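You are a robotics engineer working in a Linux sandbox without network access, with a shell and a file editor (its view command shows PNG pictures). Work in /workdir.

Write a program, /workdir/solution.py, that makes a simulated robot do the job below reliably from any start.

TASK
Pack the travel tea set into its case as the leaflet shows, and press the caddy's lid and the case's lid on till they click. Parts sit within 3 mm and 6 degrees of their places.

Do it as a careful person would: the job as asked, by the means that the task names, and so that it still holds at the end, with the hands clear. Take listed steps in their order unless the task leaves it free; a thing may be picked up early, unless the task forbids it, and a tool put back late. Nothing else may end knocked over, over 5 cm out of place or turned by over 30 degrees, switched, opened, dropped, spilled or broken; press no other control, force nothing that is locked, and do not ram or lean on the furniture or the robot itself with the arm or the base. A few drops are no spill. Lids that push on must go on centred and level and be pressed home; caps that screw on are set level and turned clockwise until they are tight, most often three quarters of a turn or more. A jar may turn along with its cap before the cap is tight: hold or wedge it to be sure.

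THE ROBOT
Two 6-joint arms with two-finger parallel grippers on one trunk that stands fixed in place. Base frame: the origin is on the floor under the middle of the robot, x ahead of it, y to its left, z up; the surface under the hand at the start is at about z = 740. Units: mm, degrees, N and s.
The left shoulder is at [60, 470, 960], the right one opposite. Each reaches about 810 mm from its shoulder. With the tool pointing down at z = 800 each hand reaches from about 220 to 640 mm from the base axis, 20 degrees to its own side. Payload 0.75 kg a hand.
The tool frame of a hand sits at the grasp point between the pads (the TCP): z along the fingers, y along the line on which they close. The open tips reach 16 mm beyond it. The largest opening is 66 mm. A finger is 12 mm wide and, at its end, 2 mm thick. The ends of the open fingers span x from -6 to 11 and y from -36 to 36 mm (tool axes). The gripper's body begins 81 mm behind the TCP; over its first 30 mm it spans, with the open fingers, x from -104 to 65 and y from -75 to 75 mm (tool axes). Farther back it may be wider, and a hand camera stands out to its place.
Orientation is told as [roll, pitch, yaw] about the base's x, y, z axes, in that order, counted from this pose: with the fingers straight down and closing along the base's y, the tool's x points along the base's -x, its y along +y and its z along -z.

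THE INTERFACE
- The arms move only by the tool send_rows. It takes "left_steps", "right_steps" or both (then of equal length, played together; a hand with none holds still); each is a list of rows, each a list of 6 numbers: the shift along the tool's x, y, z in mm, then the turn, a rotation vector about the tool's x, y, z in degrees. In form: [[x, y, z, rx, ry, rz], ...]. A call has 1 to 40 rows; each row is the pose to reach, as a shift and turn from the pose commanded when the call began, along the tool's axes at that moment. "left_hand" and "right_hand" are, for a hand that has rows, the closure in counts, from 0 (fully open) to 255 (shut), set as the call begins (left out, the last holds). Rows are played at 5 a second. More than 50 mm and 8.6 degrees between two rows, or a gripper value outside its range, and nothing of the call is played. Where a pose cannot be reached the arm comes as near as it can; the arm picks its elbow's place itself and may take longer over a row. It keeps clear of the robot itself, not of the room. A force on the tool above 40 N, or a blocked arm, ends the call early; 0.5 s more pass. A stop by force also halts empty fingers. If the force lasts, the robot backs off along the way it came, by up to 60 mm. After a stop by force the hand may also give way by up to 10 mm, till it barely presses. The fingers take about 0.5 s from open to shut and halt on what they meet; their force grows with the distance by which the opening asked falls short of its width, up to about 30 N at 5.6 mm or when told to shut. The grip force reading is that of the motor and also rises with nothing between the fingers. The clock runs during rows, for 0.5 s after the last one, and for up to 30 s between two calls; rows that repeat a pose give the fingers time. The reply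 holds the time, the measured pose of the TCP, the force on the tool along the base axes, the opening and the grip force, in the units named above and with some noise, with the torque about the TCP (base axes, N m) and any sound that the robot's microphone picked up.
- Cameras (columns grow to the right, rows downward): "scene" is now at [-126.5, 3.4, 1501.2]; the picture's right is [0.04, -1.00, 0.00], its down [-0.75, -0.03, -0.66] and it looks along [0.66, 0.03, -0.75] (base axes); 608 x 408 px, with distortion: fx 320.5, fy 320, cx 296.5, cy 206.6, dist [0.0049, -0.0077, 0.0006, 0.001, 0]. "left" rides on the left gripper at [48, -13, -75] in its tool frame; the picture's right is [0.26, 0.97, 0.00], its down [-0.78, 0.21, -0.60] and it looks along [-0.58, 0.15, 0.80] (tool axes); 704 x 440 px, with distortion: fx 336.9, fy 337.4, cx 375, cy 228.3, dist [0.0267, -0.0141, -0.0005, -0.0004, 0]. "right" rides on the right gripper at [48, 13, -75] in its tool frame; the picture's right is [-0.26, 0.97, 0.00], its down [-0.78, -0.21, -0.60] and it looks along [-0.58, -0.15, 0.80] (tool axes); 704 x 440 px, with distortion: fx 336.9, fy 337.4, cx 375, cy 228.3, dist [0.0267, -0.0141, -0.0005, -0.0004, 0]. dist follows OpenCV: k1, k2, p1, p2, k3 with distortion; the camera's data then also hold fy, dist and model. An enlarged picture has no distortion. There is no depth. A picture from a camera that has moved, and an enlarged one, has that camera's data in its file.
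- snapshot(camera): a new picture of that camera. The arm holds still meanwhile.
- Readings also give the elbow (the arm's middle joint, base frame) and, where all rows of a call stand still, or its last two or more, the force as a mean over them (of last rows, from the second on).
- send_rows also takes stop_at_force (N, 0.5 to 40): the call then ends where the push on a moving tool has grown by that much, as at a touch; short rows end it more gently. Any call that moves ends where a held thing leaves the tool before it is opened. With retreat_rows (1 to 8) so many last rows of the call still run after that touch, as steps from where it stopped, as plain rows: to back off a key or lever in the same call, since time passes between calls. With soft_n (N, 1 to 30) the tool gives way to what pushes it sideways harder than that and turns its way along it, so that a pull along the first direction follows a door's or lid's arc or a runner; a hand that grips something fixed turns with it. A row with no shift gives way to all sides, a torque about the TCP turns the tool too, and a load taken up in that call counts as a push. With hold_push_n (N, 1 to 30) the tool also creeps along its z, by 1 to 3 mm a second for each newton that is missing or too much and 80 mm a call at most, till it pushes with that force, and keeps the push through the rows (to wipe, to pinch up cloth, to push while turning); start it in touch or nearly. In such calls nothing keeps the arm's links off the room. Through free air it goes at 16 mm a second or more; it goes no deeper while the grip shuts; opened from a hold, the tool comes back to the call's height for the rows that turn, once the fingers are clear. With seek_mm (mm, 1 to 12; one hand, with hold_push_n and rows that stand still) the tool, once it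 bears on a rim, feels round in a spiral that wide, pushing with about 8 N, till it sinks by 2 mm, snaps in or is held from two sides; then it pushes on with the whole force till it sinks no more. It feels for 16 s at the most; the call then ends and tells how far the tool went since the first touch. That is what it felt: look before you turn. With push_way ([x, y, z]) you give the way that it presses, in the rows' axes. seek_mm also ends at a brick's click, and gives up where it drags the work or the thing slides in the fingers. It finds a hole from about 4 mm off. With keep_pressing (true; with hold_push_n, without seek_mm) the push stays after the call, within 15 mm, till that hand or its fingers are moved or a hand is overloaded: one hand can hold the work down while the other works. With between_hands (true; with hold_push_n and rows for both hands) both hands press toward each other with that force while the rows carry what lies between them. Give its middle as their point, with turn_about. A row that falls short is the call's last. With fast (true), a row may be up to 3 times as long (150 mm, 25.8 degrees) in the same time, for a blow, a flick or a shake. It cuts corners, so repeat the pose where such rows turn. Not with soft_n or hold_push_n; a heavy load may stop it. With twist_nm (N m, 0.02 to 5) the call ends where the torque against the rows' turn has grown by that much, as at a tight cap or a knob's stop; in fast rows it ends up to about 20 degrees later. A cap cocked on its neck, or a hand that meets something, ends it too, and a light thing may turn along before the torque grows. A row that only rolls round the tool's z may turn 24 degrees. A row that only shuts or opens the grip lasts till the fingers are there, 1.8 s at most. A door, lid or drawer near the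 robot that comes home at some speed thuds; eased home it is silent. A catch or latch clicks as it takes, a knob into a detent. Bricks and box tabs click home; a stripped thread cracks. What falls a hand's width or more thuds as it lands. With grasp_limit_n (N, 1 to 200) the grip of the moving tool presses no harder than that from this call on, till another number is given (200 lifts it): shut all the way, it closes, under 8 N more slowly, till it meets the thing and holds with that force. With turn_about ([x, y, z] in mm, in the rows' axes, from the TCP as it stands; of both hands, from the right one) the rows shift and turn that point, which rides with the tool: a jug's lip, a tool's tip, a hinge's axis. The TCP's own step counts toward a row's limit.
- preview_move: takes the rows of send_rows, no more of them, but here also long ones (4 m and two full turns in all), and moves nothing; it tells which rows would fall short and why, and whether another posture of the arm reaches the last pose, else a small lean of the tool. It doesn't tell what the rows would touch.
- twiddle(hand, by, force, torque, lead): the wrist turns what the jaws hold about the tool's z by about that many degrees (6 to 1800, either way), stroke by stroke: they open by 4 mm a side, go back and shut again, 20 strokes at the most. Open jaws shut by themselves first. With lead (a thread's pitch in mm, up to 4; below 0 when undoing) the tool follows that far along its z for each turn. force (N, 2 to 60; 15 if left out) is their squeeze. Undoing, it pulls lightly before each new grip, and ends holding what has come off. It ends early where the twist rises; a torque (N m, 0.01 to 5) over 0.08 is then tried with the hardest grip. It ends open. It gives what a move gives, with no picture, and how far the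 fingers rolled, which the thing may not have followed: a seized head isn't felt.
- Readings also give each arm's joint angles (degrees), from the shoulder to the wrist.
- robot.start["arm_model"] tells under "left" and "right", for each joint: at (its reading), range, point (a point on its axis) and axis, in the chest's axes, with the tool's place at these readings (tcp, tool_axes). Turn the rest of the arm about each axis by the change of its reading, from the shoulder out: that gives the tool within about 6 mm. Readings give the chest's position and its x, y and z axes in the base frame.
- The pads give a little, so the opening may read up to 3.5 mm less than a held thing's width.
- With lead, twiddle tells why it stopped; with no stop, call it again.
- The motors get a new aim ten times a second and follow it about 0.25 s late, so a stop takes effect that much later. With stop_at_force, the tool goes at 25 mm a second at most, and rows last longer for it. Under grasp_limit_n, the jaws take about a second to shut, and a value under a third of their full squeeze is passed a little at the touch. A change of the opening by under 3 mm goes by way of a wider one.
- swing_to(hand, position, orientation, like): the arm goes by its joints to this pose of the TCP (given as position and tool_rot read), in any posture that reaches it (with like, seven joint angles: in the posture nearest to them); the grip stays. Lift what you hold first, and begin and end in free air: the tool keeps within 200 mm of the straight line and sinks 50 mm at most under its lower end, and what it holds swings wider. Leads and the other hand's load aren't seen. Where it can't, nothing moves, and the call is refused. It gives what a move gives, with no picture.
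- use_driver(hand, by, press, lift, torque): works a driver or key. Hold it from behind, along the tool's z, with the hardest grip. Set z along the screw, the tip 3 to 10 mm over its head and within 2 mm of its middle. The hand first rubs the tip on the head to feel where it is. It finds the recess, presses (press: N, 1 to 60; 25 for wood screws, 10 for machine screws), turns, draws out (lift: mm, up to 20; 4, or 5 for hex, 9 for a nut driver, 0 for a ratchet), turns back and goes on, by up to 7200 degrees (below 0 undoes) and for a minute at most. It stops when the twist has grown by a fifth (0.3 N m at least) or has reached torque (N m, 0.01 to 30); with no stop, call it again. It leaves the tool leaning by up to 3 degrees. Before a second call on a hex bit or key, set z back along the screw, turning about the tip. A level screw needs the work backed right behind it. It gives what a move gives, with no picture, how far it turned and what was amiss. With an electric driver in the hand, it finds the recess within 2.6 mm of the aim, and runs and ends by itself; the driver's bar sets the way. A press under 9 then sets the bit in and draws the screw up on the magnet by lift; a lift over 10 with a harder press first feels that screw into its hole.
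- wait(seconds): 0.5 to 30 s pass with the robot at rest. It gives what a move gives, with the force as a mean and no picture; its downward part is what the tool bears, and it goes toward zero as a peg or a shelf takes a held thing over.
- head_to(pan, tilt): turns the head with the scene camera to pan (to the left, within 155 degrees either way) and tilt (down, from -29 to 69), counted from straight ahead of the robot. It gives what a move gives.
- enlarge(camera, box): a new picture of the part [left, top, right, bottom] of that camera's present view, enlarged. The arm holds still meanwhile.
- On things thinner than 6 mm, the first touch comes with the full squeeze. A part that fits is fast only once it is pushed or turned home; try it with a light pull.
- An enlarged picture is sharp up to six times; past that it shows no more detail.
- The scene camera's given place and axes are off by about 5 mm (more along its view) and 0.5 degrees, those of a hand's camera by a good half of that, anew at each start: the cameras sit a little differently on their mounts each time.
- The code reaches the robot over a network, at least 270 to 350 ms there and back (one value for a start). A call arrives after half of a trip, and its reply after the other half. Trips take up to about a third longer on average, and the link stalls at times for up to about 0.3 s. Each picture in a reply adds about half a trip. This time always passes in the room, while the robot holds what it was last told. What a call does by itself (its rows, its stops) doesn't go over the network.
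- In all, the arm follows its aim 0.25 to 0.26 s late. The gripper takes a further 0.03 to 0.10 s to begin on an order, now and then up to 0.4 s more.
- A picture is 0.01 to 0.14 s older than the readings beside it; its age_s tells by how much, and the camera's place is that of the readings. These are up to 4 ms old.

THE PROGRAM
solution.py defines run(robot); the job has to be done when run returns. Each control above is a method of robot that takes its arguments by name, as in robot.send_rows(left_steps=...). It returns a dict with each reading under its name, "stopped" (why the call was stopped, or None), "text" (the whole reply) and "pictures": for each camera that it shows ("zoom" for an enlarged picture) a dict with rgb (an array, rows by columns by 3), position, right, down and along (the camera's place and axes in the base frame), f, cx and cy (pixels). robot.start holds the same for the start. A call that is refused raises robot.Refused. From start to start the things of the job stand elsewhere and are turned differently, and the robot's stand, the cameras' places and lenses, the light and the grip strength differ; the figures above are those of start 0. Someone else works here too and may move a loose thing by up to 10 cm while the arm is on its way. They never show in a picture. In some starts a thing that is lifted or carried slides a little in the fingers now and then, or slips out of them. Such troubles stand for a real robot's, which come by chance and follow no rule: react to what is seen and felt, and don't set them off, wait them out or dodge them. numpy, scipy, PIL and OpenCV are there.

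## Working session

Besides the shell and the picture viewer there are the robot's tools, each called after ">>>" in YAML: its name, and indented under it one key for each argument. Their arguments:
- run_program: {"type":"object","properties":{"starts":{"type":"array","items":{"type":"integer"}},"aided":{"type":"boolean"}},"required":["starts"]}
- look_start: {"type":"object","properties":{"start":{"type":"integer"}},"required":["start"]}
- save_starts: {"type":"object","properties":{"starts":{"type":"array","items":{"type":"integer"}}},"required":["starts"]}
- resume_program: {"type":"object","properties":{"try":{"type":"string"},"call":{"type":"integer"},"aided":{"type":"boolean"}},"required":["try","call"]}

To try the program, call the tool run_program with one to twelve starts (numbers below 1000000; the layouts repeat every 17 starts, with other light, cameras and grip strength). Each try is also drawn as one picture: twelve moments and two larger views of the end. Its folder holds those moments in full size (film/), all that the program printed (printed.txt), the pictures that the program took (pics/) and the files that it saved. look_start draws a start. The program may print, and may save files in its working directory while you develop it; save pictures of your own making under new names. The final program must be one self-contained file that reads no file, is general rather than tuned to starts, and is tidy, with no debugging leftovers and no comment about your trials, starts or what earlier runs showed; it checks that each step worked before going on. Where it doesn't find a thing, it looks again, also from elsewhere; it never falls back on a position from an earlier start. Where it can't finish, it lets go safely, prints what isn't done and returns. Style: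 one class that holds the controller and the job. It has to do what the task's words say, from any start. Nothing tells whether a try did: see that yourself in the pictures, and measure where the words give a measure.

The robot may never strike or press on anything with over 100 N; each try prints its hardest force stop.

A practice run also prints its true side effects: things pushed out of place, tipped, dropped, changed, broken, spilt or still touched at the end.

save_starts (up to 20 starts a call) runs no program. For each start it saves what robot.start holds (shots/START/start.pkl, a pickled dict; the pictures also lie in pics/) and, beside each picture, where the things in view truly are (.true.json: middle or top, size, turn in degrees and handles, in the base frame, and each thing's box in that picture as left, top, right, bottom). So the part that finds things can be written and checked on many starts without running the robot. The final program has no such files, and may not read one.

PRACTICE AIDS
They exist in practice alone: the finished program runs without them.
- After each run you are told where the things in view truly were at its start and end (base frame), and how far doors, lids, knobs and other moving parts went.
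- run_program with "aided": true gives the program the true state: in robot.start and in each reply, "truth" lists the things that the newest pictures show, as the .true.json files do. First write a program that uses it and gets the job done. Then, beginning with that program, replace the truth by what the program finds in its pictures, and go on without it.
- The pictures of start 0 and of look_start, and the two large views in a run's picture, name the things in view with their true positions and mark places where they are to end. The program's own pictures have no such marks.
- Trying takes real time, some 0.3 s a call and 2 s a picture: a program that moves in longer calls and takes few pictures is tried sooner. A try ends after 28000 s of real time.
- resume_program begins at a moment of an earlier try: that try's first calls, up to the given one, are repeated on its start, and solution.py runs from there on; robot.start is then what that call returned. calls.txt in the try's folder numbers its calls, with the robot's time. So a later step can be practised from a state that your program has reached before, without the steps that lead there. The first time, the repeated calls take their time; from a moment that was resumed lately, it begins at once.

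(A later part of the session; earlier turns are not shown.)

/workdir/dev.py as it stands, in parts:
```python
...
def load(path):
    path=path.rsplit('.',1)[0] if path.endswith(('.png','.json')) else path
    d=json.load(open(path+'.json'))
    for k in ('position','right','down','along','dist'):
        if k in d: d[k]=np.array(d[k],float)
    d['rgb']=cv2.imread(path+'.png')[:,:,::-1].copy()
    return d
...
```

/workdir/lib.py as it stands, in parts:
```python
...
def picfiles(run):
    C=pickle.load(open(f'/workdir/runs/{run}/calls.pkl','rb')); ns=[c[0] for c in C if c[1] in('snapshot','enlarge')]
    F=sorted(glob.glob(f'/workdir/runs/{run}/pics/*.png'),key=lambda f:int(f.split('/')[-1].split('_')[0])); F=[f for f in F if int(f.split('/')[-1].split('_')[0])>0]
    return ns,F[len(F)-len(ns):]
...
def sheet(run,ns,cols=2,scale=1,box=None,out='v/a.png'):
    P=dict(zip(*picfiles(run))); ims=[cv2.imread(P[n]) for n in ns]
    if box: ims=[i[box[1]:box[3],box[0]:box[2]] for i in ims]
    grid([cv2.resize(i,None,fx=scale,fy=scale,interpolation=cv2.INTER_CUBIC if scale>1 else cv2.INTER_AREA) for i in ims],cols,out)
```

```bash
cd /workdir && sed -n 331,608p p6_job.py
```

```text
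        """Presses a lid with the shut fingers, harder and harder, till it clicks."""
        lid = self.stacks[step.place][-1]
        top = pose(apply(lid.pose, Z * lid.shape.height), DOWN)
        arm, tool = min(((arm, top @ upright(0, 0, 0, yaw)) for arm in self.arms for yaw in range(0, 360, 90)),
                        key=lambda choice: self.hold_cost(*choice, 0, [lid], skew=30))
        self.travel(arm, backed_off(tool, 50, 25), opening=FULL_OPENING)
        self.inspect(arm, lid)
        tool = arm.eased(pose(apply(lid.pose, Z * lid.shape.height), tool[:3, :3]))
        self.move(arm, shifted(tool, Z * 4), speed=60, opening=0)
        self.settle(arm, shifted(tool, Z * 4), 0.7)
        self.move(arm, shifted(tool, -Z), speed=20, free=False)
        joints, clicks = arm.joints_for(shifted(arm.tool.pose, -Z * 2)), self.clicks
        ways = np.sign(joints - arm.joints) * [0, 1, 1, 0, 0, 0]
        for force in (8, 14, 19, 23, 27):
            reply = self.send(arm, [arm.order_for(joints, ways, Z * (force - less)) for less in (3, 1, 0, 0)])
            self.report('  press', force, gap(tool, arm.tool.pose), reply[arm.side + '_wrist_force'])
            if self.clicks > clicks:
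                break
        self.move(arm, shifted(tool, Z * 20), backed_off(tool, 50, 25), speed=60, free=False)
        if self.clicks == clicks:
            raise Setback(f'the {lid.kind} did not click')

    def clear_hands(self):
        """Puts back what a hand holds, and parks both."""
        for arm in self.arms:
            if arm.load is self.case:
                self.let_go(arm)
            elif arm.load:
                self.set_down(arm, arm.origin)
            self.park(arm)

    # ------------------------------------------------------------ planning

    def plan(self, part, seat=None, ignore=()):
        """The least awkward way to take a part and, if a seat is given, to put it there."""
        turns = [upright(0, 0, 0, yaw) for yaw in range(0, 360, part.shape.period or 15)]
        below = [thing for thing in self.things if seat is not None and thing.distance(seat[:3, 3]) < 0]
        best = None
        for lean, arm, grip in product(range(0, 51, 5), self.arms, GRIPS[part.kind]):
            cost = lean ** 2 / 10
            if best and cost > best.cost:
                break
            stance = grip.spot @ pose(rotation=rot(-Y * lean) @ DOWN) @ pose(Z * grip.depth)

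            def easiest(where, opening, but):
                costs = [self.hold_cost(arm, where @ turn @ stance, opening, but, SKEWS.get(part.kind, 0)) for turn in turns]
                return min(costs), turns[np.argmin(costs)]
            taking, take = easiest(part.pose, grip.before, [part, *ignore])
            putting, put = (0, take) if seat is None or taking == np.inf else easiest(seat, grip.after, [part] + below)
            if cost + taking + putting < (best.cost if best else np.inf):
                best = Plan(cost + taking + putting, arm, grip, lean, take @ stance, put @ inverse(take))
        return best

    def hold_cost(self, arm, wanted, opening, but, skew=0):
        """How awkward it is to have the tool here, leaning by up to skew more; infinite where it cannot be."""
        tool = arm.eased(wanted) if skew else wanted
        extra = norm(gap(wanted, tool)[3:])
        if extra > skew or not arm.reaches(tool):
            return np.inf
        points = apply(tool, hand_points(opening))
        rooms = np.array([thing.room(points) for thing in self.things if thing not in but and norm(thing.place - tool[:3, 3]) < 330])
        if np.any(rooms < 0):
            return np.inf
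        beyond = np.max(points[:, 0] - 0.35 * (points[:, 2] - TABLE) - np.interp(points[:, 1], *self.back)) + 10
        roll = arm.solve(arm.flange_for(tool))[5]
        return (np.sum(np.maximum(14 - rooms, 0) ** 2) + max(beyond, 0) * 5 + (roll / 40) ** 2 + extra ** 2
                + max(arm.stretch(tool) - 580, 0) / 4)

    def free_spots(self, part, arm, keep_clear):
        """Places on the table for a part, best first. The case's lid keeps its turn; the scoop points at the shoulder."""
        grid = level_grid(TABLE, self.MAP_PITCH)
        free = np.pad(self.bare, 1)
        rooms = [cv2.distanceTransform(free, cv2.DIST_L2, 5)[1:-1, 1:-1] * self.MAP_PITCH]
        rooms += [thing.distance(grid) for thing in self.things if thing is not part]
        if len(keep_clear):
            rooms.append(KDTree(keep_clear[:, :2]).query(grid[..., :2])[0])
        offsets = grid[:55, :55] - grid[27, 27]
        footprint = part.distance(part.place + offsets) < 0 if part.kind in WEIGHTS else norm(offsets) < part.shape.radius
        room = cv2.erode(np.min(rooms, axis=0), footprint.astype(np.uint8))
        stretch = norm(grid[..., :2] - arm.shoulder[:2])
        cost = np.maximum(40 - room, 0) ** 2 / 5 + np.maximum(np.abs(stretch - 480) - 65, 0) + norm(grid - part.place) / 10
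        cost[(room < 18) | (np.abs(stretch - 420) > 160)] = np.inf
        while cost.min() < np.inf:
            spot = grid.reshape(-1, 3)[cost.argmin()]
            cost[norm(grid - spot) < 70] = np.inf
            yield upright(*spot, yaw_of(part.pose) if part.kind in WEIGHTS else np.arctan2(*(spot - arm.shoulder)[1::-1]) / RAD)

    # ------------------------------------------------------------ seeing

    def survey(self):
        """Finds anew all that stands on the table; what the head does not see, the hands look for."""
        standing = [thing for thing in self.things if thing.parent is None]
        for thing in standing:
            thing.lost = True
        view = Overview(self.panorama(), self.head.pose)
        self.identify(view, self.head)
        self.chart(view)
        for arm, lookout in product(self.arms, self.LOOKOUTS):
            if any(thing.lost for thing in standing):
                self.look_out(arm, lookout)

    def chart(self, view):
        """Maps where there is table with nothing on it but things of the set, and how far back that goes."""
        grid = level_grid(TABLE, self.MAP_PITCH)
        rays = (self.head.place - grid) / (self.head.place[2] - TABLE)
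        bare = view.bare(grid)
        for thing, share in product(self.things, (0, 0.5, 1)):
            if not thing.lost:
                bare |= thing.distance(grid + rays * share * (thing.top - TABLE)) < 12
        self.bare = cv2.medianBlur(bare.astype(np.uint8), 5)
        behind = (self.bare == 0) & (grid[..., 0] > 560) & (self.bare[len(grid) // 2] > 0)
        self.back = grid[0, :, 1], np.where(behind, grid[..., 0], WORK_AREA[1, 0]).min(axis=0)

    def panorama(self):
        """The work area as the head sees it, pieced together from enlarged pictures."""
        whole = Picture(self.robot.snapshot(camera='scene')['pictures']['scene'])
        if not self.head.local[:3, 3].any():
            self.head.local = whole.camera
        corners = whole.pixels(apply(inverse(whole.camera), list(product(*WORK_AREA.T, (TABLE, TABLE + 60)))))
        low, high = np.maximum(corners.min(axis=0), 0), np.minimum(corners.max(axis=0), whole.size - 1)
        size = (high - low) / [3, 2] + 4
        boxes = [np.r_[corner, corner + size].round().tolist() for corner in product(
            np.linspace(low[0], high[0] - size[0], 3), np.linspace(low[1], high[1] - size[1], 2))]
        return stitched([self.robot.enlarge(camera='scene', box=box)['pictures']['zoom'] for box in boxes])

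    def look_out(self, arm, lookout):
        self.travel(arm, pose(np.multiply(lookout, [1, arm.sign, 1]), DOWN), opening=FULL_OPENING)
        self.identify(Overview(self.look(arm), arm.camera.pose), arm.camera)

    def identify(self, view, camera):
        """Pairs what a view shows with the things on the table; only lost ones may have gone far."""
        waiting = [thing for thing in self.things if thing.parent is None]
        taken = []
        sightings = [sighting for kind, count in Counter(thing.kind for thing in waiting).items()
                     for sighting in view.sightings(kind, count)]
        for merit, kind, where, seen in sorted(sightings, key=lambda sighting: (sighting.kind != 'case', -sighting.merit)):
            thing = min((thing for thing in waiting if thing.kind == kind), key=lambda thing: norm(thing.place - where[:3, 3]), default=None)
            if merit < 0.35 or thing is None or any(shape.distance(apply(inverse(other), where[:3, 3])) < 15 for shape, other in taken):
                continue
            where = where @ thing.shape.twin(inverse(where) @ thing.pose)
            expected, slopes = thing.seen_from(camera)
            off = gap(expected, view.back @ where)
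            if off @ np.linalg.solve(self.belief.doubt(slopes) + spread(2, 3), off) > 16:
                if not thing.lost:
                    continue
                thing.reset(where, doubt_on_table(40, 20))
            seen = seen @ thing.shape.twin(inverse(seen) @ expected)
            if self.measure(view.picture, camera, thing, start=seen):
                thing.lost = False
                waiting.remove(thing)
                taken.append((thing.shape, where))

    def look(self, arm):
        picture = Picture(self.robot.snapshot(camera=arm.side)['pictures'][arm.side])
        arm.joints = arm.solve(picture.camera @ inverse(arm.told_mount))
        return picture

    def inspect(self, arm, *things, glimpse=()):
        """Measures things with a hand's camera; those to glimpse need not show."""
        picture = self.look(arm)
        for thing in (*glimpse, *things):
            if thing.parent is None:
                thing.loosen(doubt_on_table(0.7, 0.4))
            elif thing.parent is not self.case:
                thing.loosen(spread(0.7, 1.5))
            if not self.measure(picture, arm.camera, thing) and thing in things:
                raise Setback(f'the {thing.kind} is not where it was')

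    def measure(self, picture, camera, thing, start=None):
        back = inverse(camera.pose)
        picture.screens = [(other.shape, back @ other.pose) for other in self.things if other is not thing and not other.lost]
        picture.screens += [(fingers(arm.opening), back @ arm.tool.pose) for arm in self.arms]
        return self.match(picture, camera, thing, thing.shape, 0.35, start)

    def match(self, picture, camera, frame, shape, least=0.0, start=None):
        """Fits a shape where the frame is believed to be, and learns from it if it scores well enough."""
        expected, slopes = frame.seen_from(camera)
        doubt = self.belief.doubt(slopes) + spread(0.4, 0.4)
        fit = picture.fit(shape, expected, doubt, None if start is None else (start, spread(1.5, 1)))
        self.last_fit = fit
        if fit is None or fit.score < least:
            return False
        pull = (fit.information + np.linalg.inv(doubt)) @ gap(expected, fit.frame)
        softened = np.linalg.inv(np.eye(6) + fit.information @ spread(0.15, 0.25))
        self.belief.learn(slopes, softened @ fit.information, softened @ pull)
        return True

    # ------------------------------------------------------------ moving

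    def other(self, arm):
        return self.arms[arm is self.arms[0]]

    def park(self, arm):
        spot = self.PARKING * [1, arm.sign, 1]
        if norm(arm.tool.place - spot) > 60:
            self.travel(arm, pose(spot, DOWN))
            self.swing(arm, spot)

    def travel(self, arm, goal, opening=None):
        """Goes up, over all that stands in the way, and down to the goal; the other arm makes room."""
        if goal[2, 3] < self.PARKING[2] - 1 and not self.other(arm).load:
            self.park(self.other(arm))
        start, points = arm.tool.pose, hand_points(max(arm.opening, opening or 0))
        if arm.load:
            points = np.vstack([points, apply(arm.load.local, arm.load.shape.outline)])
        height = min(start[2, 3], goal[2, 3])
        for step in map(arm.eased, [start] + arm.between(start, goal, int(norm(gap(start, goal)[:2]) / 20) + 1)):
            spots = apply(step, points)
            for thing in self.things:
                over = thing.distance(spots) < 15
                if thing is not arm.load and over.any():
                    height = max(height, step[2, 3] + thing.top + 15 - spots[over, 2].min())
        corners = [shifted(end, Z * (height - end[2, 3])) for end in (start, goal) if height > end[2, 3] + 1]
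        if opening is not None and abs(opening - arm.opening) > 1 and height > start[2, 3] + 1:
            self.move(arm, corners.pop(0), free=False)
        self.move(arm, *corners, goal, opening=opening)

    def move(self, arm, *goals, speed=190, opening=None, free=True):
        """Takes the tool through these poses in straight lines; in free air it has to arrive."""
        path = [arm.tool.pose]
        for goal in goals:
            path += arm.between(path[-1], goal, int(norm(gap(path[-1], goal)[:3]) / speed * 5) + 1)
        joints = np.array([arm.joints] + [arm.joints_for(arm.eased(step)) for step in path[1:]])
        steps = np.diff(joints, axis=0)
        ways = np.sign(steps) * (np.abs(steps) > [0.03, 0.06, 0.08, 0.08, 0.1, 0.15])
        orders = [arm.order_for(*row, -Z * arm.borne) for row in zip(joints[1:], ways)]
        orders += [orders[-1], arm.order_for(joints[-1], 0.3 * ways[-1], -Z * arm.borne)]
        self.send(arm, paced(arm.commanded, orders), opening)
        if free and np.abs(joints[-1] - arm.joints).max() > 4:
            raise Setback(f'the {arm.side} arm did not get where it was sent')

    def settle(self, arm, goal, within=0.4, tries=6):
        """Corrects the pose till the readings agree with it."""
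        bias = np.zeros(6)
        for attempt in range(tries):
            miss = gap(arm.tool.pose, arm.eased(goal))
            if norm(miss[:2]) < within and abs(miss[2]) < 3 * within and norm(miss[3:]) < 2 * within:
                break
            bias += 0.3 * miss * bool(attempt)
            self.move(arm, nudged(goal, bias), speed=40)

    def set_fingers(self, arm, opening):
        self.send(arm, [arm.commanded] * 2, opening)

    def swing(self, arm, position):
        self.call('swing_to', hand=arm.side, position=list(position), orientation=[0, 0, 0])
        arm.commanded = pose(position, DOWN)

    def send(self, arm, orders, opening=None):
        """Plays commanded poses, and sets the opening of the fingers as they begin."""
        grip = {} if opening is None else {arm.side + '_hand': round(255 * (1 - opening / FULL_OPENING))}
        while orders:
            steps = [inverse(arm.commanded) @ order for order in orders[:40]]
            steps = list(takewhile(lambda step: norm(rotvec(step)) < 170, steps))
            reply = self.call('send_rows', **{arm.side + '_steps': [np.r_[step[:3, 3], rotvec(step)].tolist() for step in steps]}, **grip)
            arm.commanded, orders = orders[len(steps) - 1], orders[len(steps):]
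            if reply['stopped']:
                arm.commanded = arm.reading(reply)
            if arm.load and arm.opening < arm.grip.width / 2:
                part, arm.load, arm.borne = arm.load, None, 0.0
                part.reset(upright(*part.place[:2], TABLE, yaw_of(part.pose)), doubt_on_table(40, 20))
                raise Setback(f'the {part.kind} slipped out of the fingers')
            if reply['stopped']:
                raise Setback(reply['stopped'])
        return reply

    def call(self, control, **arguments):
        reply = getattr(self.robot, control)(**arguments)
        for arm in self.arms:
            before = arm.joints
            arm.note(reply)
            arm.tool.loosen(spread(0.2, 0.06) * min(norm(arm.joints - before) / 40, 1))
        self.clicks += any(sound in str(reply.get('heard')) for sound in ('snap', 'click'))
        return reply


def run(robot):
    Packer(robot).run()
```

```bash
cd /workdir && cat devwrap.py build.sh res.py e1.py ed.py lib.py t1.py; cat dry.py dryall.sh
```

```text
# ---- development wrapper
import pickle, traceback
NAMES={'fitted travel case':'case','glass pitcher':'pitcher','travel teapot':'teapot','china strainer':'strainer','travel teapot lid':'teapot lid','travel cup':'cup','pocket caddy':'caddy','clay persimmon':'persimmon','bamboo leaf scoop':'scoop','pocket caddy lid':'caddy lid','travel case lid':'case lid'}
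np.set_printoptions(suppress=True,linewidth=200,precision=1)
class Proxy:
    def __init__(s,robot): s.r=robot; s.start=robot.start; s.Refused=robot.Refused; s.n=0; s.t=0; s.truth=robot.start.get('truth',[]); s.owner=None; s.calls=[]
    def __getattr__(s,name):
        def f(**k):
            s.n+=1; r=getattr(s.r,name)(**k); s.t=r.get('time',s.t); s.last=r
            s.calls.append((s.n,name,k,{a:b for a,b in r.items() if a not in('pictures',)},[(a.commanded,a.load and a.load.kind,0) for a in s.owner.arms]))
            if r.get('pictures'): s.truth=r.get('truth',[])
            if r.get('heard'): s.owner.report('  HEARD',r['heard'])
            if r.get('stopped'): s.owner.report('  STOPPED',r['stopped'])
            return r
        return f
class Dev(Packer):
    def __init__(s,robot):
        p=Proxy(robot); p.owner=s; s.f=open('log.txt','w'); s.log=[]; s.notes=[]; super().__init__(p)
    def report(s,*a):
        if s.robot.t: print(f'[{s.robot.n} {s.robot.t:.0f}s]',*a,file=s.f,flush=True)
        if not a[0].startswith((' ','packed')): print(f'[{s.robot.n}]',*a)
    def err(s,thing):
        mid=apply(thing.pose,Z*thing.shape.height/2); c=[t for t in s.robot.truth if NAMES.get(t['name'])==thing.kind]
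        if not c: return ''
        t=min(c,key=lambda t:norm(mid-t['centre'])); return f"{mid-t['centre']} t{tilt_of(thing.pose):.0f}/{t['tilt']}".replace('  ',' ')
    def measure(s,picture,camera,thing,*a,**k):
        before=thing.pose; cam=camera.pose; ok=super().measure(picture,camera,thing,*a,**k); f=s.last_fit
        s.log.append(dict(n=s.robot.n,kind=thing.kind,before=before,cam=cam,fit=f and f.frame,score=f and f.score,screens=[(t.kind,t.pose) for t in s.things if t is not thing and not t.lost]))
        s.notes.append(f"{thing.kind} {f.score:.2f}/{f.seen} {s.err(thing)}" if f else f'{thing.kind} none'); return ok
    def flush(s,tag): s.report('   ',tag,' | '.join(s.notes)); s.notes=[]
    def inspect(s,arm,*a,**k):
        try: return super().inspect(arm,*a,**k)
        finally: s.flush('see')
    def identify(s,view,camera):
        super().identify(view,camera); n=len(s.notes); s.notes=s.notes[:2]; s.flush(f'identify {n} lost {[t.kind for t in s.things if t.lost]}')
    def grasp(s,part,plan):
        if plan: s.report('  grasp',part.kind,part.place[:2].round(),plan.arm.side,'lean',plan.lean,'cost',round(plan.cost))
        super().grasp(part,plan); s.report('   width',plan.arm.opening)
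    skip=-1
    def persist(s,action,*a,**k):
        i=LEAFLET.index(a[0]) if a else -1
        if i<s.skip: return
        if action==s.pack:
            for t in s.things: t.shape=None
            s.dump(i)
            for t in s.things: t.shape=SHAPES[t.kind]
        return super().persist(action,*a,**k)
    def dump(s,i):
        class P(pickle.Pickler):
            def persistent_id(p,o): return o.__name__ if isinstance(o,type) and globals().get(o.__name__) is o and o.__name__ in('Belief','Frame','Thing','Arm','Grip') else None
        with open(f'state_{i}_{s.robot.n}.pkl','wb') as f: P(f,protocol=2).dump((i,s.robot.n,{k:v for k,v in s.__dict__.items() if k not in('robot','f','log','notes','last_fit')}))
    def restore(s,blob):
        import io,base64,zlib
        class U(pickle.Unpickler):
            def persistent_load(u,n): return globals()[n]
        s.skip,s.robot.n,d=U(io.BytesIO(zlib.decompress(base64.b64decode(blob)))).load(); k=s.skip; s.__dict__.update(d); s.skip=k
        for t in s.things: t.shape=SHAPES[t.kind]
    def pack(s,step):
        if step.kind=='case lid' and s.robot.truth and not hasattr(s,'told'):
            s.told=1; out=[]
            for a in s.arms: s.park(a)
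            s.robot.snapshot(camera='scene'); c=[t for t in s.robot.truth if NAMES.get(t['name'])=='case'][0]; B=inverse(upright(*c['centre'][:2],740,c['yaw']))
            for t in s.robot.truth:
                k=NAMES.get(t['name'])
                if k and 'case' not in k:
                    p=apply(B,t['centre'])-Z*SHAPES[k].height/2; off=min((p-[*PLACES[x.place],x.foot] for x in LEAFLET if x.kind==k),key=norm); out.append(f"{k} {off[0]:.0f},{off[1]:.0f},{off[2]:.0f}"+(f" TILT{t['tilt']}" if t['tilt']>2 else ''))
            s.report('  TRUE',' | '.join(out))
        super().pack(step)
def run(robot):
    if 'STATE' in globals(): robot.start.setdefault('pictures',{}); robot.start['pictures']={**{k:START_PIC for k in('left','right')},**robot.start['pictures']}
    d=Dev(robot)
    if 'STATE' in globals(): d.restore(STATE)
    try: d.run()
    except Exception: traceback.print_exc(file=d.f); raise
    finally: d.report('  end'); pickle.dump(d.log,open('log.pkl','wb')); pickle.dump(d.robot.calls,open('calls.pkl','wb'))
START_PIC=dict(rgb=np.zeros((8,8,3),np.uint8),f=1,cx=0,cy=0,right=X,down=Y,along=Z,position=Z)
cd /workdir; cat p[0-9]_*.py > solution.py; if [ "$1" = dev ]; then cat devwrap.py $2 >> solution.py; fi; python3 -m py_compile solution.py && wc -l solution.py
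import sys,glob,base64,zlib,os
# python3 res.py TRYDIR STEP [extra.py]: builds a dev solution that resumes at that step; prints the call to resume from
f=sorted(glob.glob(f'runs/{sys.argv[1]}/state_{sys.argv[2]}_*.pkl'))[0]
open('state.tmp','w').write((open(sys.argv[3]).read() if len(sys.argv)>3 else '')+'\nSTATE=%r\n'%base64.b64encode(zlib.compress(open(f,'rb').read())))
os.system('bash build.sh dev state.tmp'); print('resume',sys.argv[1],'call',f.split('_')[-1][:-4])
def insert(s,part,plan,step):
    np.set_printoptions(precision=2); arm=plan.arm; other=s.other(arm); shots=[]
    def goal(up): return shifted(s.seat(step) @ plan.turn @ inverse(part.local), Z * up)
    def shot(a,tag):
        p=s.look(a); shots.append(dict(n=s.robot.n,tag=tag,cam=a.camera.pose,case=s.case.pose,lid=part.pose,tool=a.tool.pose,opening=a.opening))
    def view(az,far,lean,z):
        az*=other.sign; c=s.case.place; d=rot(Z*az)@X
        return pose([c[0]-d[0]*far,c[1]-d[1]*far,TABLE+z],rot(Z*(az+14.5*other.sign))@rot(-Y*lean)@DOWN)
    V=[view(-125,250,25,50),view(-90,260,22,50),view(-68,255,10,50)]
    s.report('  reach',[other.reaches(v) for v in V],[other.joints_for(v).round() for v in V])
    s.park=lambda a:None
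    for v in V: s.travel(other,v,opening=66); shot(other,'empty')
    s.travel(arm,goal(72)); s.inspect(arm,part); shot(other,'high')
    s.move(arm,goal(14),speed=50); s.settle(arm,goal(14)); s.inspect(arm,part)
    for v in V[::-1]: s.move(other,v); shot(other,'hover')
    s.move(arm,goal(10),speed=40); s.settle(arm,goal(10))
    for up in (5,0,-5):
        s.move(arm,goal(up),speed=20,free=False); s.report('  down',up,gap(goal(0),arm.tool.pose)); shot(other,'down')
    s.inspect(arm,part); s.report('  truth',[t for t in s.robot.truth if 'case' in t['name']])
    joints=arm.joints_for(shifted(arm.tool.pose,-Z*2)); ways=np.sign(joints-arm.joints)*[0,1,1,0,0,0]; c=s.clicks
    for force in (6,12,18,23,27):
        r=s.send(arm,[arm.order_for(joints,ways,Z*(force-less)) for less in (3,1,0,0)]); s.report('  press',force,gap(goal(0),arm.tool.pose),r[arm.side+'_wrist_force'])
        if s.clicks>c: break
    shot(other,'pressed'); s.let_go(arm); shot(other,'end'); pickle.dump(shots,open('shots.pkl','wb')); raise SystemExit
Dev.insert=insert
_run=run
def run(robot):
    Dev.clear_hands=lambda s:None; Dev.survey=lambda s:1/0
    try: _run(robot)
    except SystemExit: pass
def sub(f,a,b):
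    s=open(f).read(); assert s.count(a)==1,(f,s.count(a),a); open(f,'w').write(s.replace(a,b))
def between(f,a,b,new):
    s=open(f).read(); i=s.index(a); j=s.index(b,i); open(f,'w').write(s[:i]+new+s[j:])
import glob,pickle,json,time
exec(''.join(open(f).read() for f in sorted(glob.glob('/workdir/p[0-9]_*.py'))))
np.set_printoptions(suppress=True,linewidth=170,precision=2)
NAMES={'fitted travel case':'case','glass pitcher':'pitcher','travel teapot':'teapot','china strainer':'strainer','travel teapot lid':'teapot lid','travel cup':'cup','pocket caddy':'caddy','clay persimmon':'persimmon','bamboo leaf scoop':'scoop','pocket caddy lid':'caddy lid','travel case lid':'case lid'}
def tpose(t): return upright(t['centre'][0],t['centre'][1],t['foot_top_z'][0],t['yaw'])
def draw(P,items,scale=2,crop=None,pad=25):
    im=cv2.resize(P.rgb[:,:,::-1],None,fx=scale,fy=scale,interpolation=cv2.INTER_CUBIC); allp=[]
    for shape,frame,col in items:
        e=P.visible_edges(shape,frame)
        if len(e)==0: continue
        px=P.trace(e,frame)[0]; allp.append(px)
        for u,v in px: cv2.circle(im,(int(((u+.5)*scale-.5)*8),int(((v+.5)*scale-.5)*8)),9,col,-1,cv2.LINE_AA,3)
    if crop and allp:
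        p=np.vstack(allp); lo=np.maximum(p.min(0)-pad,0)*scale; hi=(p.max(0)+pad)*scale
        im=im[int(lo[1]):int(hi[1]),int(lo[0]):int(hi[0])]; k=crop/max(im.shape[:2]); im=cv2.resize(im,None,fx=k,fy=k,interpolation=cv2.INTER_AREA if k<1 else cv2.INTER_CUBIC)
    return im
def grid(ims,cols,out):
    h=max(i.shape[0] for i in ims); w=max(i.shape[1] for i in ims); M=np.zeros(((len(ims)+cols-1)//cols*h,cols*w,3),np.uint8)
    for k,i in enumerate(ims): M[k//cols*h:k//cols*h+i.shape[0],k%cols*w:k%cols*w+i.shape[1]]=i
    cv2.imwrite(out,M)
def survey_log(n):
    return pickle.load(open(glob.glob(f'/workdir/runs/01[56]_start{n}/log.pkl')[0],'rb'))
def picfiles(run):
    C=pickle.load(open(f'/workdir/runs/{run}/calls.pkl','rb')); ns=[c[0] for c in C if c[1] in('snapshot','enlarge')]
    F=sorted(glob.glob(f'/workdir/runs/{run}/pics/*.png'),key=lambda f:int(f.split('/')[-1].split('_')[0])); F=[f for f in F if int(f.split('/')[-1].split('_')[0])>0]
    return ns,F[len(F)-len(ns):]
def loadpic(f):
    d=json.load(open(f[:-4]+'.json')); d['rgb']=cv2.imread(f)[:,:,::-1].copy(); return Picture(d)
def pic(run,n): return dict(zip(*picfiles(run)))[n]
def sheet(run,ns,cols=2,scale=1,box=None,out='v/a.png'):
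    P=dict(zip(*picfiles(run))); ims=[cv2.imread(P[n]) for n in ns]
    if box: ims=[i[box[1]:box[3],box[0]:box[2]] for i in ims]
    grid([cv2.resize(i,None,fx=scale,fy=scale,interpolation=cv2.INTER_CUBIC if scale>1 else cv2.INTER_AREA) for i in ims],cols,out)
from lib import *
def calyx(P,frame):
    middle=apply(frame,Z*15); across=unit(np.cross(middle,Y)); up=unit(np.cross(across,middle))
    flat=np.array([p for p in product(np.arange(-16,16.1),repeat=2) if norm(np.array(p))<16.5])
    pts=middle+flat@[across,up]; px=P.pixels(pts); c=np.log(sample(P.smooth,px)+5); red=c[:,0]-c[:,1]
    leaf=(red<0.4*np.percentile(red,70))&(c[:,0]<np.percentile(c[:,0],70)-0.3)
    return pts[leaf].mean(0),leaf.mean(),px[leaf]
ims=[]
for st in (17,18,20,25):
    r=f'018_start{st}'; PF=dict(zip(*picfiles(r))); C={c[0]:c for c in pickle.load(open(f'runs/{r}/calls.pkl','rb'))}
    for l in pickle.load(open(f'runs/{r}/log.pkl','rb')):
        if l['kind']=='persimmon' and l['fit'] is not None and l['n'] in PF and 'zoom' not in PF[l['n']]:
            P=loadpic(PF[l['n']]); c,share,px=calyx(P,l['fit']); f=l['fit']
            up=inverse(l['cam'])[:3,2]; mid=apply(f,Z*15); ray=unit(c); A=np.c_[up,-ray]; s=np.linalg.lstsq(A,-mid,rcond=None)[0]
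            t=[t['tilt'] for t in C[l['n']][3]['truth'] if 'persimmon' in t['name']]
            print(st,l['n'],f'd{norm(mid):.0f} view{np.arccos(-up@unit(mid))/RAD:.0f} share {share:.2f} h {s[0]:.1f} miss {norm(A@s+mid):.1f}',t)
# kinematic dry run of the planner on saved surveys (perfect perception)
import sys
from lib import *
Arm.order_for=lambda s,j,w,f=0: s.chain(j)[0]
class Fake:
    class Refused(Exception): pass
    def __init__(s):
        s.start=pickle.load(open('/workdir/shots/0/start.pkl','rb')); B=Belief(); s.a={h:Arm(B,h,s.start) for h in('left','right')}; s.T={h:s.a[h].reading(s.start) for h in s.a}; s.w={h:66 for h in s.a}; s.t=0; s.shut=0
    def reply(s):
        r=dict(time=s.t,stopped=None,text='',heard='snap')
        for h in s.a:
            r[h+'_position']=s.T[h][:3,3]; r[h+'_tool_rot']=Rotation.from_matrix(s.T[h][:3,:3]@DOWN).as_euler('xyz',degrees=True); r[h+'_joint angles']=np.insert(s.a[h].solve(s.T[h]),2,0); r[h+'_gripper_width']=s.w[h]; r[h+'_wrist_force']=r[h+'_ft_torque']=[0,0,0]
        return r
    def head_to(s,**k): return s.reply()
    def swing_to(s,hand,position,orientation): s.T[hand]=pose(position,DOWN); s.t+=1.5; return s.reply()
    def send_rows(s,**k):
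        for h in s.a:
            if h+'_steps' in k:
                R=np.array(k[h+'_steps']); assert len(R)<=40; P=[pose()]+[pose(r[:3],rot(r[3:])) for r in R]
                for a,b in zip(P,P[1:]): assert norm(gap(a,b)[:3])<50 and norm(gap(a,b)[3:])<8.6
                s.T[h]=s.T[h]@P[-1]; s.t+=len(R)*.2+.9
                if h+'_hand' in k: s.w[h]=66*(1-k[h+'_hand']/255) if k[h+'_hand']<255 else s.shut
        return s.reply()
class Dry(Packer):
    def __init__(s,n):
        super().__init__(Fake()); s.d=survey_log(n); s.out=[]
    def report(s,*a):
        if not a[0].startswith((' ','packed')): s.out.append(' '.join(map(str,a)))
    def match(s,*a,**k): return True
    def inspect(s,*a,**k): s.robot.t+=.6
    def look_out(s,*a): pass
    def survey(s):
        if s.bare is not None: return
        P=stitched(s.d['tiles']); s.head.local=P.camera
        for t in s.d['truth']:
            if t['name'] in NAMES:
                o=[o for o in s.things if o.lost and o.kind==NAMES[t['name']]][0]; o.reset(tpose(t),spread(1,1)); o.lost=False
        s.chart(Overview(P,P.camera))
    def set_down(s,arm,spot): s.out[-1]+=f'>{spot[0,3]:.0f},{spot[1,3]:.0f}'; super().set_down(arm,spot)
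    def grasp(s,part,plan):
        if plan:
            s.robot.shut=plan.grip.width; w=part.pose@plan.hold; sk=norm(gap(w,plan.arm.eased(w))[3:])
            s.out.append(f"{''.join(x[:3] for x in part.kind.split())}:{plan.arm.side[0]}{plan.lean}"+(f"~{sk:.0f}" if sk>.5 else '')+(f"({plan.cost-plan.lean**2/10:.0f})" if plan.cost-plan.lean**2/10>30 else ''))
        super().grasp(part,plan)
if __name__=='__main__':
  for n in map(int,sys.argv[1:]):
    t0=time.time(); D=Dry(n); D.run(); print(n,f'{D.robot.t:.0f}s cpu {time.time()-t0:.0f}',' '.join(D.out),flush=True)
export OMP_NUM_THREADS=1; python3 dry.py 17 18 19 20 21 22 23 24 25 > /tmp/a.txt 2>&1 & python3 dry.py 26 27 28 29 30 31 32 33 > /tmp/b.txt 2>&1; wait; cat /tmp/a.txt /tmp/b.txt
```

```bash
cd /workdir && cat runs/022_start18/log.txt | tail -30 && python3 -c "
from lib import *
S=pickle.load(open('runs/022_start18/shots.pkl','rb'))
print([(s['n'],s['tag']) for s in S])
ns,F=picfiles('022_start18'); print(ns); print(F[-14:])
"; ls runs/018_start18 runs/018_start18/film; cat runs/018_start17/log.txt | cut -c1-220 | sed -n 1,60p
```

```text
[486 771s]   TRUE pitcher -1,-0,-0 | teapot -2,-0,0 | teapot lid -2,-0,0 | cup -1,-0,-0 | cup -1,-0,-0 | cup -3,-0,0 | cup -2,-0,-0 | cup -2,-0,-0 | cup -2,1,0 | caddy 0,-0,0 | persimmon -1,-0,3 TILT20 | scoop 0,-0,-0 | caddy lid 0,-0,-1
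[486 771s]   grasp case lid [ 582. -202.] right lean 5 cost 4
[488 775s]     see case lid 0.70/234 [-0.7 -6.7 -0.2] t0/0
[490 777s]     see case lid 0.67/208 [-1. -6.9 -0.3] t0/0
[496 787s]    width 17.7
[498 789s]     see case lid 0.60/166 [-0.9 -6.4 -0.2] t1/1
[498 789s]   reach [np.True_, np.True_, np.True_] [array([  20.,   43.,   78.,   28.,   64., -102.]), array([ 24.,  15., 130.,  39.,  28., -84.]), array([ 46.,   8., 137.,   2.,  26.,  -6.])]
[506 804s]     see case lid 0.59/167 [ 0.67 -3.71 1. ] t1/1
[515 817s]     see case lid 0.59/167 [ 0.58 -3.79 1.1 ] t0/0
[529 837s]   down 5 [-0.3   1.35  8.76  0.46 -0.17  0.07]
[531 839s]   down 0 [ 0.62  2.2   7.1   0.68 -0.32  0.13]
[533 842s]   down -5 [ 0.74  3.07  2.19  0.9  -0.39  0.1 ]
[535 842s]     see case lid 0.57/162 [ 0.23 -3.98 0.9 ] t1/1
[535 842s]   truth [{'name': 'fitted travel case', 'centre': [363.0, 15.0, 759.0], 'size': [220.0, 140.0, 38.0], 'yaw': 91.0, 'tilt': 0, 'foot_top_z': [740.0, 778.0]}, {'name': 'travel case lid', 'centre': [364.0, 16.0, 818.0], 'size': [220.0, 140.0, 92.0], 'yaw': 91.0, 'tilt': 1, 'foot_top_z': [771.0, 865.0]}]
[536 844s]   press 6 [0.47 2.14 1.06 0.36 0.51 0.26] [-1.9, -2.3, 10.4]
[537 846s]   press 12 [0.24 1.68 0.75 0.2  0.4  0.35] [1.1, 2.4, 17.0]
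[538 848s]   HEARD snap
[538 848s]   press 18 [ 0.17  1.21 -1.94  0.08  0.19  0.54] [8.7, 15.8, 22.7]
[543 853s]   end
[(500, 'empty'), (502, 'empty'), (504, 'empty'), (507, 'high'), (517, 'hover'), (519, 'hover'), (521, 'hover'), (530, 'down'), (532, 'down'), (534, 'down'), (539, 'pressed'), (543, 'end')]
[486, 488, 490, 498, 500, 502, 504, 506, 507, 515, 517, 519, 521, 530, 532, 534, 535, 539, 543]
['/workdir/runs/022_start18/pics/554_left.png', '/workdir/runs/022_start18/pics/556_left.png', '/workdir/runs/022_start18/pics/558_right.png', '/workdir/runs/022_start18/pics/559_left.png', '/workdir/runs/022_start18/pics/568_right.png', '/workdir/runs/022_start18/pics/570_left.png', '/workdir/runs/022_start18/pics/572_left.png', '/workdir/runs/022_start18/pics/574_left.png', '/workdir/runs/022_start18/pics/583_left.png', '/workdir/runs/022_start18/pics/585_left.png', '/workdir/runs/022_start18/pics/587_left.png', '/workdir/runs/022_start18/pics/588_right.png', '/workdir/runs/022_start18/pics/592_left.png', '/workdir/runs/022_start18/pics/596_left.png']
runs/018_start18:
calls.pkl
calls.txt
film
film.png
log.pkl
log.txt
pics
printed.txt
solution.py
state_0_20.pkl
state_10_366.pkl
state_11_388.pkl
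state_12_424.pkl
state_13_452.pkl
state_14_483.pkl
state_1_131.pkl
state_2_156.pkl
state_3_184.pkl
state_4_212.pkl
state_5_239.pkl
state_6_268.pkl
state_7_291.pkl
state_8_312.pkl
state_9_339.pkl

runs/018_start18/film:
00_0s.png
01_58s.png
02_96s.png
03_155s.png
04_218s.png
05_339s.png
06_472s.png
07_686s.png
08_778s.png
09_873s.png
10_922s.png
11_984s.png
[10 5s]     identify 16 lost [] case 0.83/372 [-10.9  3.5  0. ] t0/0 | persimmon 0.76/72 [-10.3  3.  -0. ] t0/0
[12 17s]     identify 3 lost [] cup 0.83/90 [-6.3 6.4 -0. ] t0/0 | cup 0.73/90 [-4.1 5.2 -0. ] t0/0
[14 24s]     identify 5 lost [] cup 0.84/72 [-0.4 0.7 -0. ] t0/0 | persimmon 0.79/72 [-0.2 -0.1 0. ] t0/0
[18 36s]     identify 4 lost [] strainer 0.73/136 [-3.6 -0.3 0. ] t0/0 | case lid 0.68/284 [-1.7 -0.4 -0. ] t0/0
[20 44s]     identify 4 lost [] persimmon 0.76/72 [ 1.1 0.3 -0.1] t0/0 | scoop 0.75/171 [-0.9 0.5 0.5] t0/0
[20 44s]   grasp teapot lid [354. -72.] right lean 0 cost 0
[22 53s]     see teapot lid 0.67/96 [1.2 0.1 0.1] t0/0
[24 55s]     see teapot lid 0.65/96 [ 1. -0.  0.1] t0/0
[29 63s]    width 16.2
[31 65s]     see teapot lid 0.57/73 [ 1.6 -0.9 0.6] t1/0
[33 70s]     see teapot lid 0.58/73 [-0.1 -1.6 -0.2] t1/1
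[39 79s]     see teapot lid 0.66/96 [-1.4 -1.2 -0. ] t0/0
[39 79s]   grasp cup [373. 110.] left lean 0 cost 0
[43 87s]     see cup 0.83/72 [ 2.4 0.7 -0.1] t0/0
[45 89s]     see cup 0.76/72 [3.2 0.7 0. ] t0/0
[52 100s]    width 50.2
[54 102s]     see cup 0.72/59 [3. 0.5 0.6] t1/0
[56 105s]     see cup 0.66/59 [3.6 0.9 0.5] t0/1
[62 113s]     see cup 0.81/72 [3.1 0.4 0.1] t0/0
[62 113s]   grasp persimmon [377.  41.] left lean 0 cost 0
[64 116s]     see persimmon 0.78/72 [ 2.3 0. -0.2] t0/0
[66 118s]     see persimmon 0.70/72 [ 2.4 -0. -0.1] t0/0
[76 134s]    width 36.1
[78 136s]     see persimmon 0.61/59 [2. 0.8 0.8] t0/0
[80 139s]     see persimmon 0.57/59 [2.5 0.4 0.4] t0/0
[86 147s]     see persimmon 0.77/72 [ 3.1 0.8 -0.1] t0/0
[86 147s]   grasp case [526. -20.] right lean 5 cost 8
[90 156s]     see case 0.82/344 [ 1.4 -0.3 0. ] t0/0
[92 159s]     see case 0.79/316 [ 1.2 -0.5 -0.1] t0/0
[99 170s]    width 16.3
[105 180s]     see case 0.82/341 [1.1 0.2 0.2] t0/0
[105 180s]   grasp pitcher [ 370. -206.] right lean 10 cost 13
[107 184s]     see pitcher 0.64/131 [-0. -0.6 0.4] t0/0
[109 186s]     see pitcher 0.63/124 [-0.2 -1.  0.3] t0/0
[118 200s]    width 2.5
[120 201s]     see pitcher 0.67/66 [ 1. -0.5 -0.8] t1/1
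[122 205s]     see case 0.71/138 [0.9 0.1 0.4] t0/0 | pitcher 0.64/66 [ 2.9 0.5 -0. ] t0/1
[124 207s]     see case 0.67/116 [0.8 0.3 0.4] t0/0 | pitcher 0.64/67 [1.7 0.8 0.8] t1/1
[129 215s]   lower 20 [-0.4 -0.7 -5.  -0.3  0.   0.1]
[130 217s]   lower 0.5 [ 0.1 -0.1 -0.1 -0.3  0.   0. ]
[134 222s]     see case 0.74/175 [1.6 0.6 0.5] t0/0 | pitcher 0.62/130 [2.6 1. 0.8] t0/0
[134 222s]   seated [  0.   -0.6  -0.3  -0.2   0.3 135. ] 0.31239746244565153
[134 222s] packed: pitcher
[134 222s]   grasp teapot [ 377. -346.] right lean 10 cost 13
[136 226s]     see teapot 0.60/201 [-0.9 -0.7 -0.3] t0/0
[138 228s]     see teapot 0.57/188 [-1.5 -0.7 -0.4] t0/0
[142 235s]    width 2.7
[144 237s]     see teapot 0.40/103 [-0.6 -1.3 -0.3] t1/0
[146 241s]     see pitcher 0.66/27 [2.5 0.9 0.9] t0/0 | case 0.77/110 [1.4 0.7 0.7] t0/0 | teapot 0.50/101 [ 2.1 -0.6 0.1] t0/0
[148 243s]     see case 0.69/91 [1.3 0.5 0.7] t0/0 | pitcher 0.61/62 [2.4 0.8 1. ] t0/0 | teapot 0.51/102 [ 2.3 -0.1 -0.5] t0/1
[155 254s]   lower 26 [-0.1 -1.1 -3.  -0.2 -0.  -0. ]
[156 256s]   lower 0.5 [-0.3 -0.4 -1.8 -0.4  0.2 -0.1]
[160 262s]     see case 0.74/128 [1.5 0.4 0.7] t0/0 | teapot 0.60/192 [ 1.8 -0.1 0.3] t0/0
[160 262s]   seated [ -0.8  -0.1  -0.6   0.3  -0.1 150. ] 0.21338229971380934
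[160 262s] packed: teapot
[160 262s]   grasp strainer [ 416. -507.] right lean 10 cost 14
[162 267s]     see strainer 0.63/142 [-2.2 -0.8 0.3] t0/0
[164 269s]     see strainer 0.66/126 [-2.4 -0.7 0.3] t0/0
[171 280s]    width 7.0
[173 282s]     see strainer 0.53/74 [-1.8 -0.9 0.4] t1/0
```

```bash
cd /workdir && python3 -c "
from lib import *
sheet('022_start18',[500,502,504,517,519,521,535,543],cols=2,scale=1)
"
```

```text
(no output)
```

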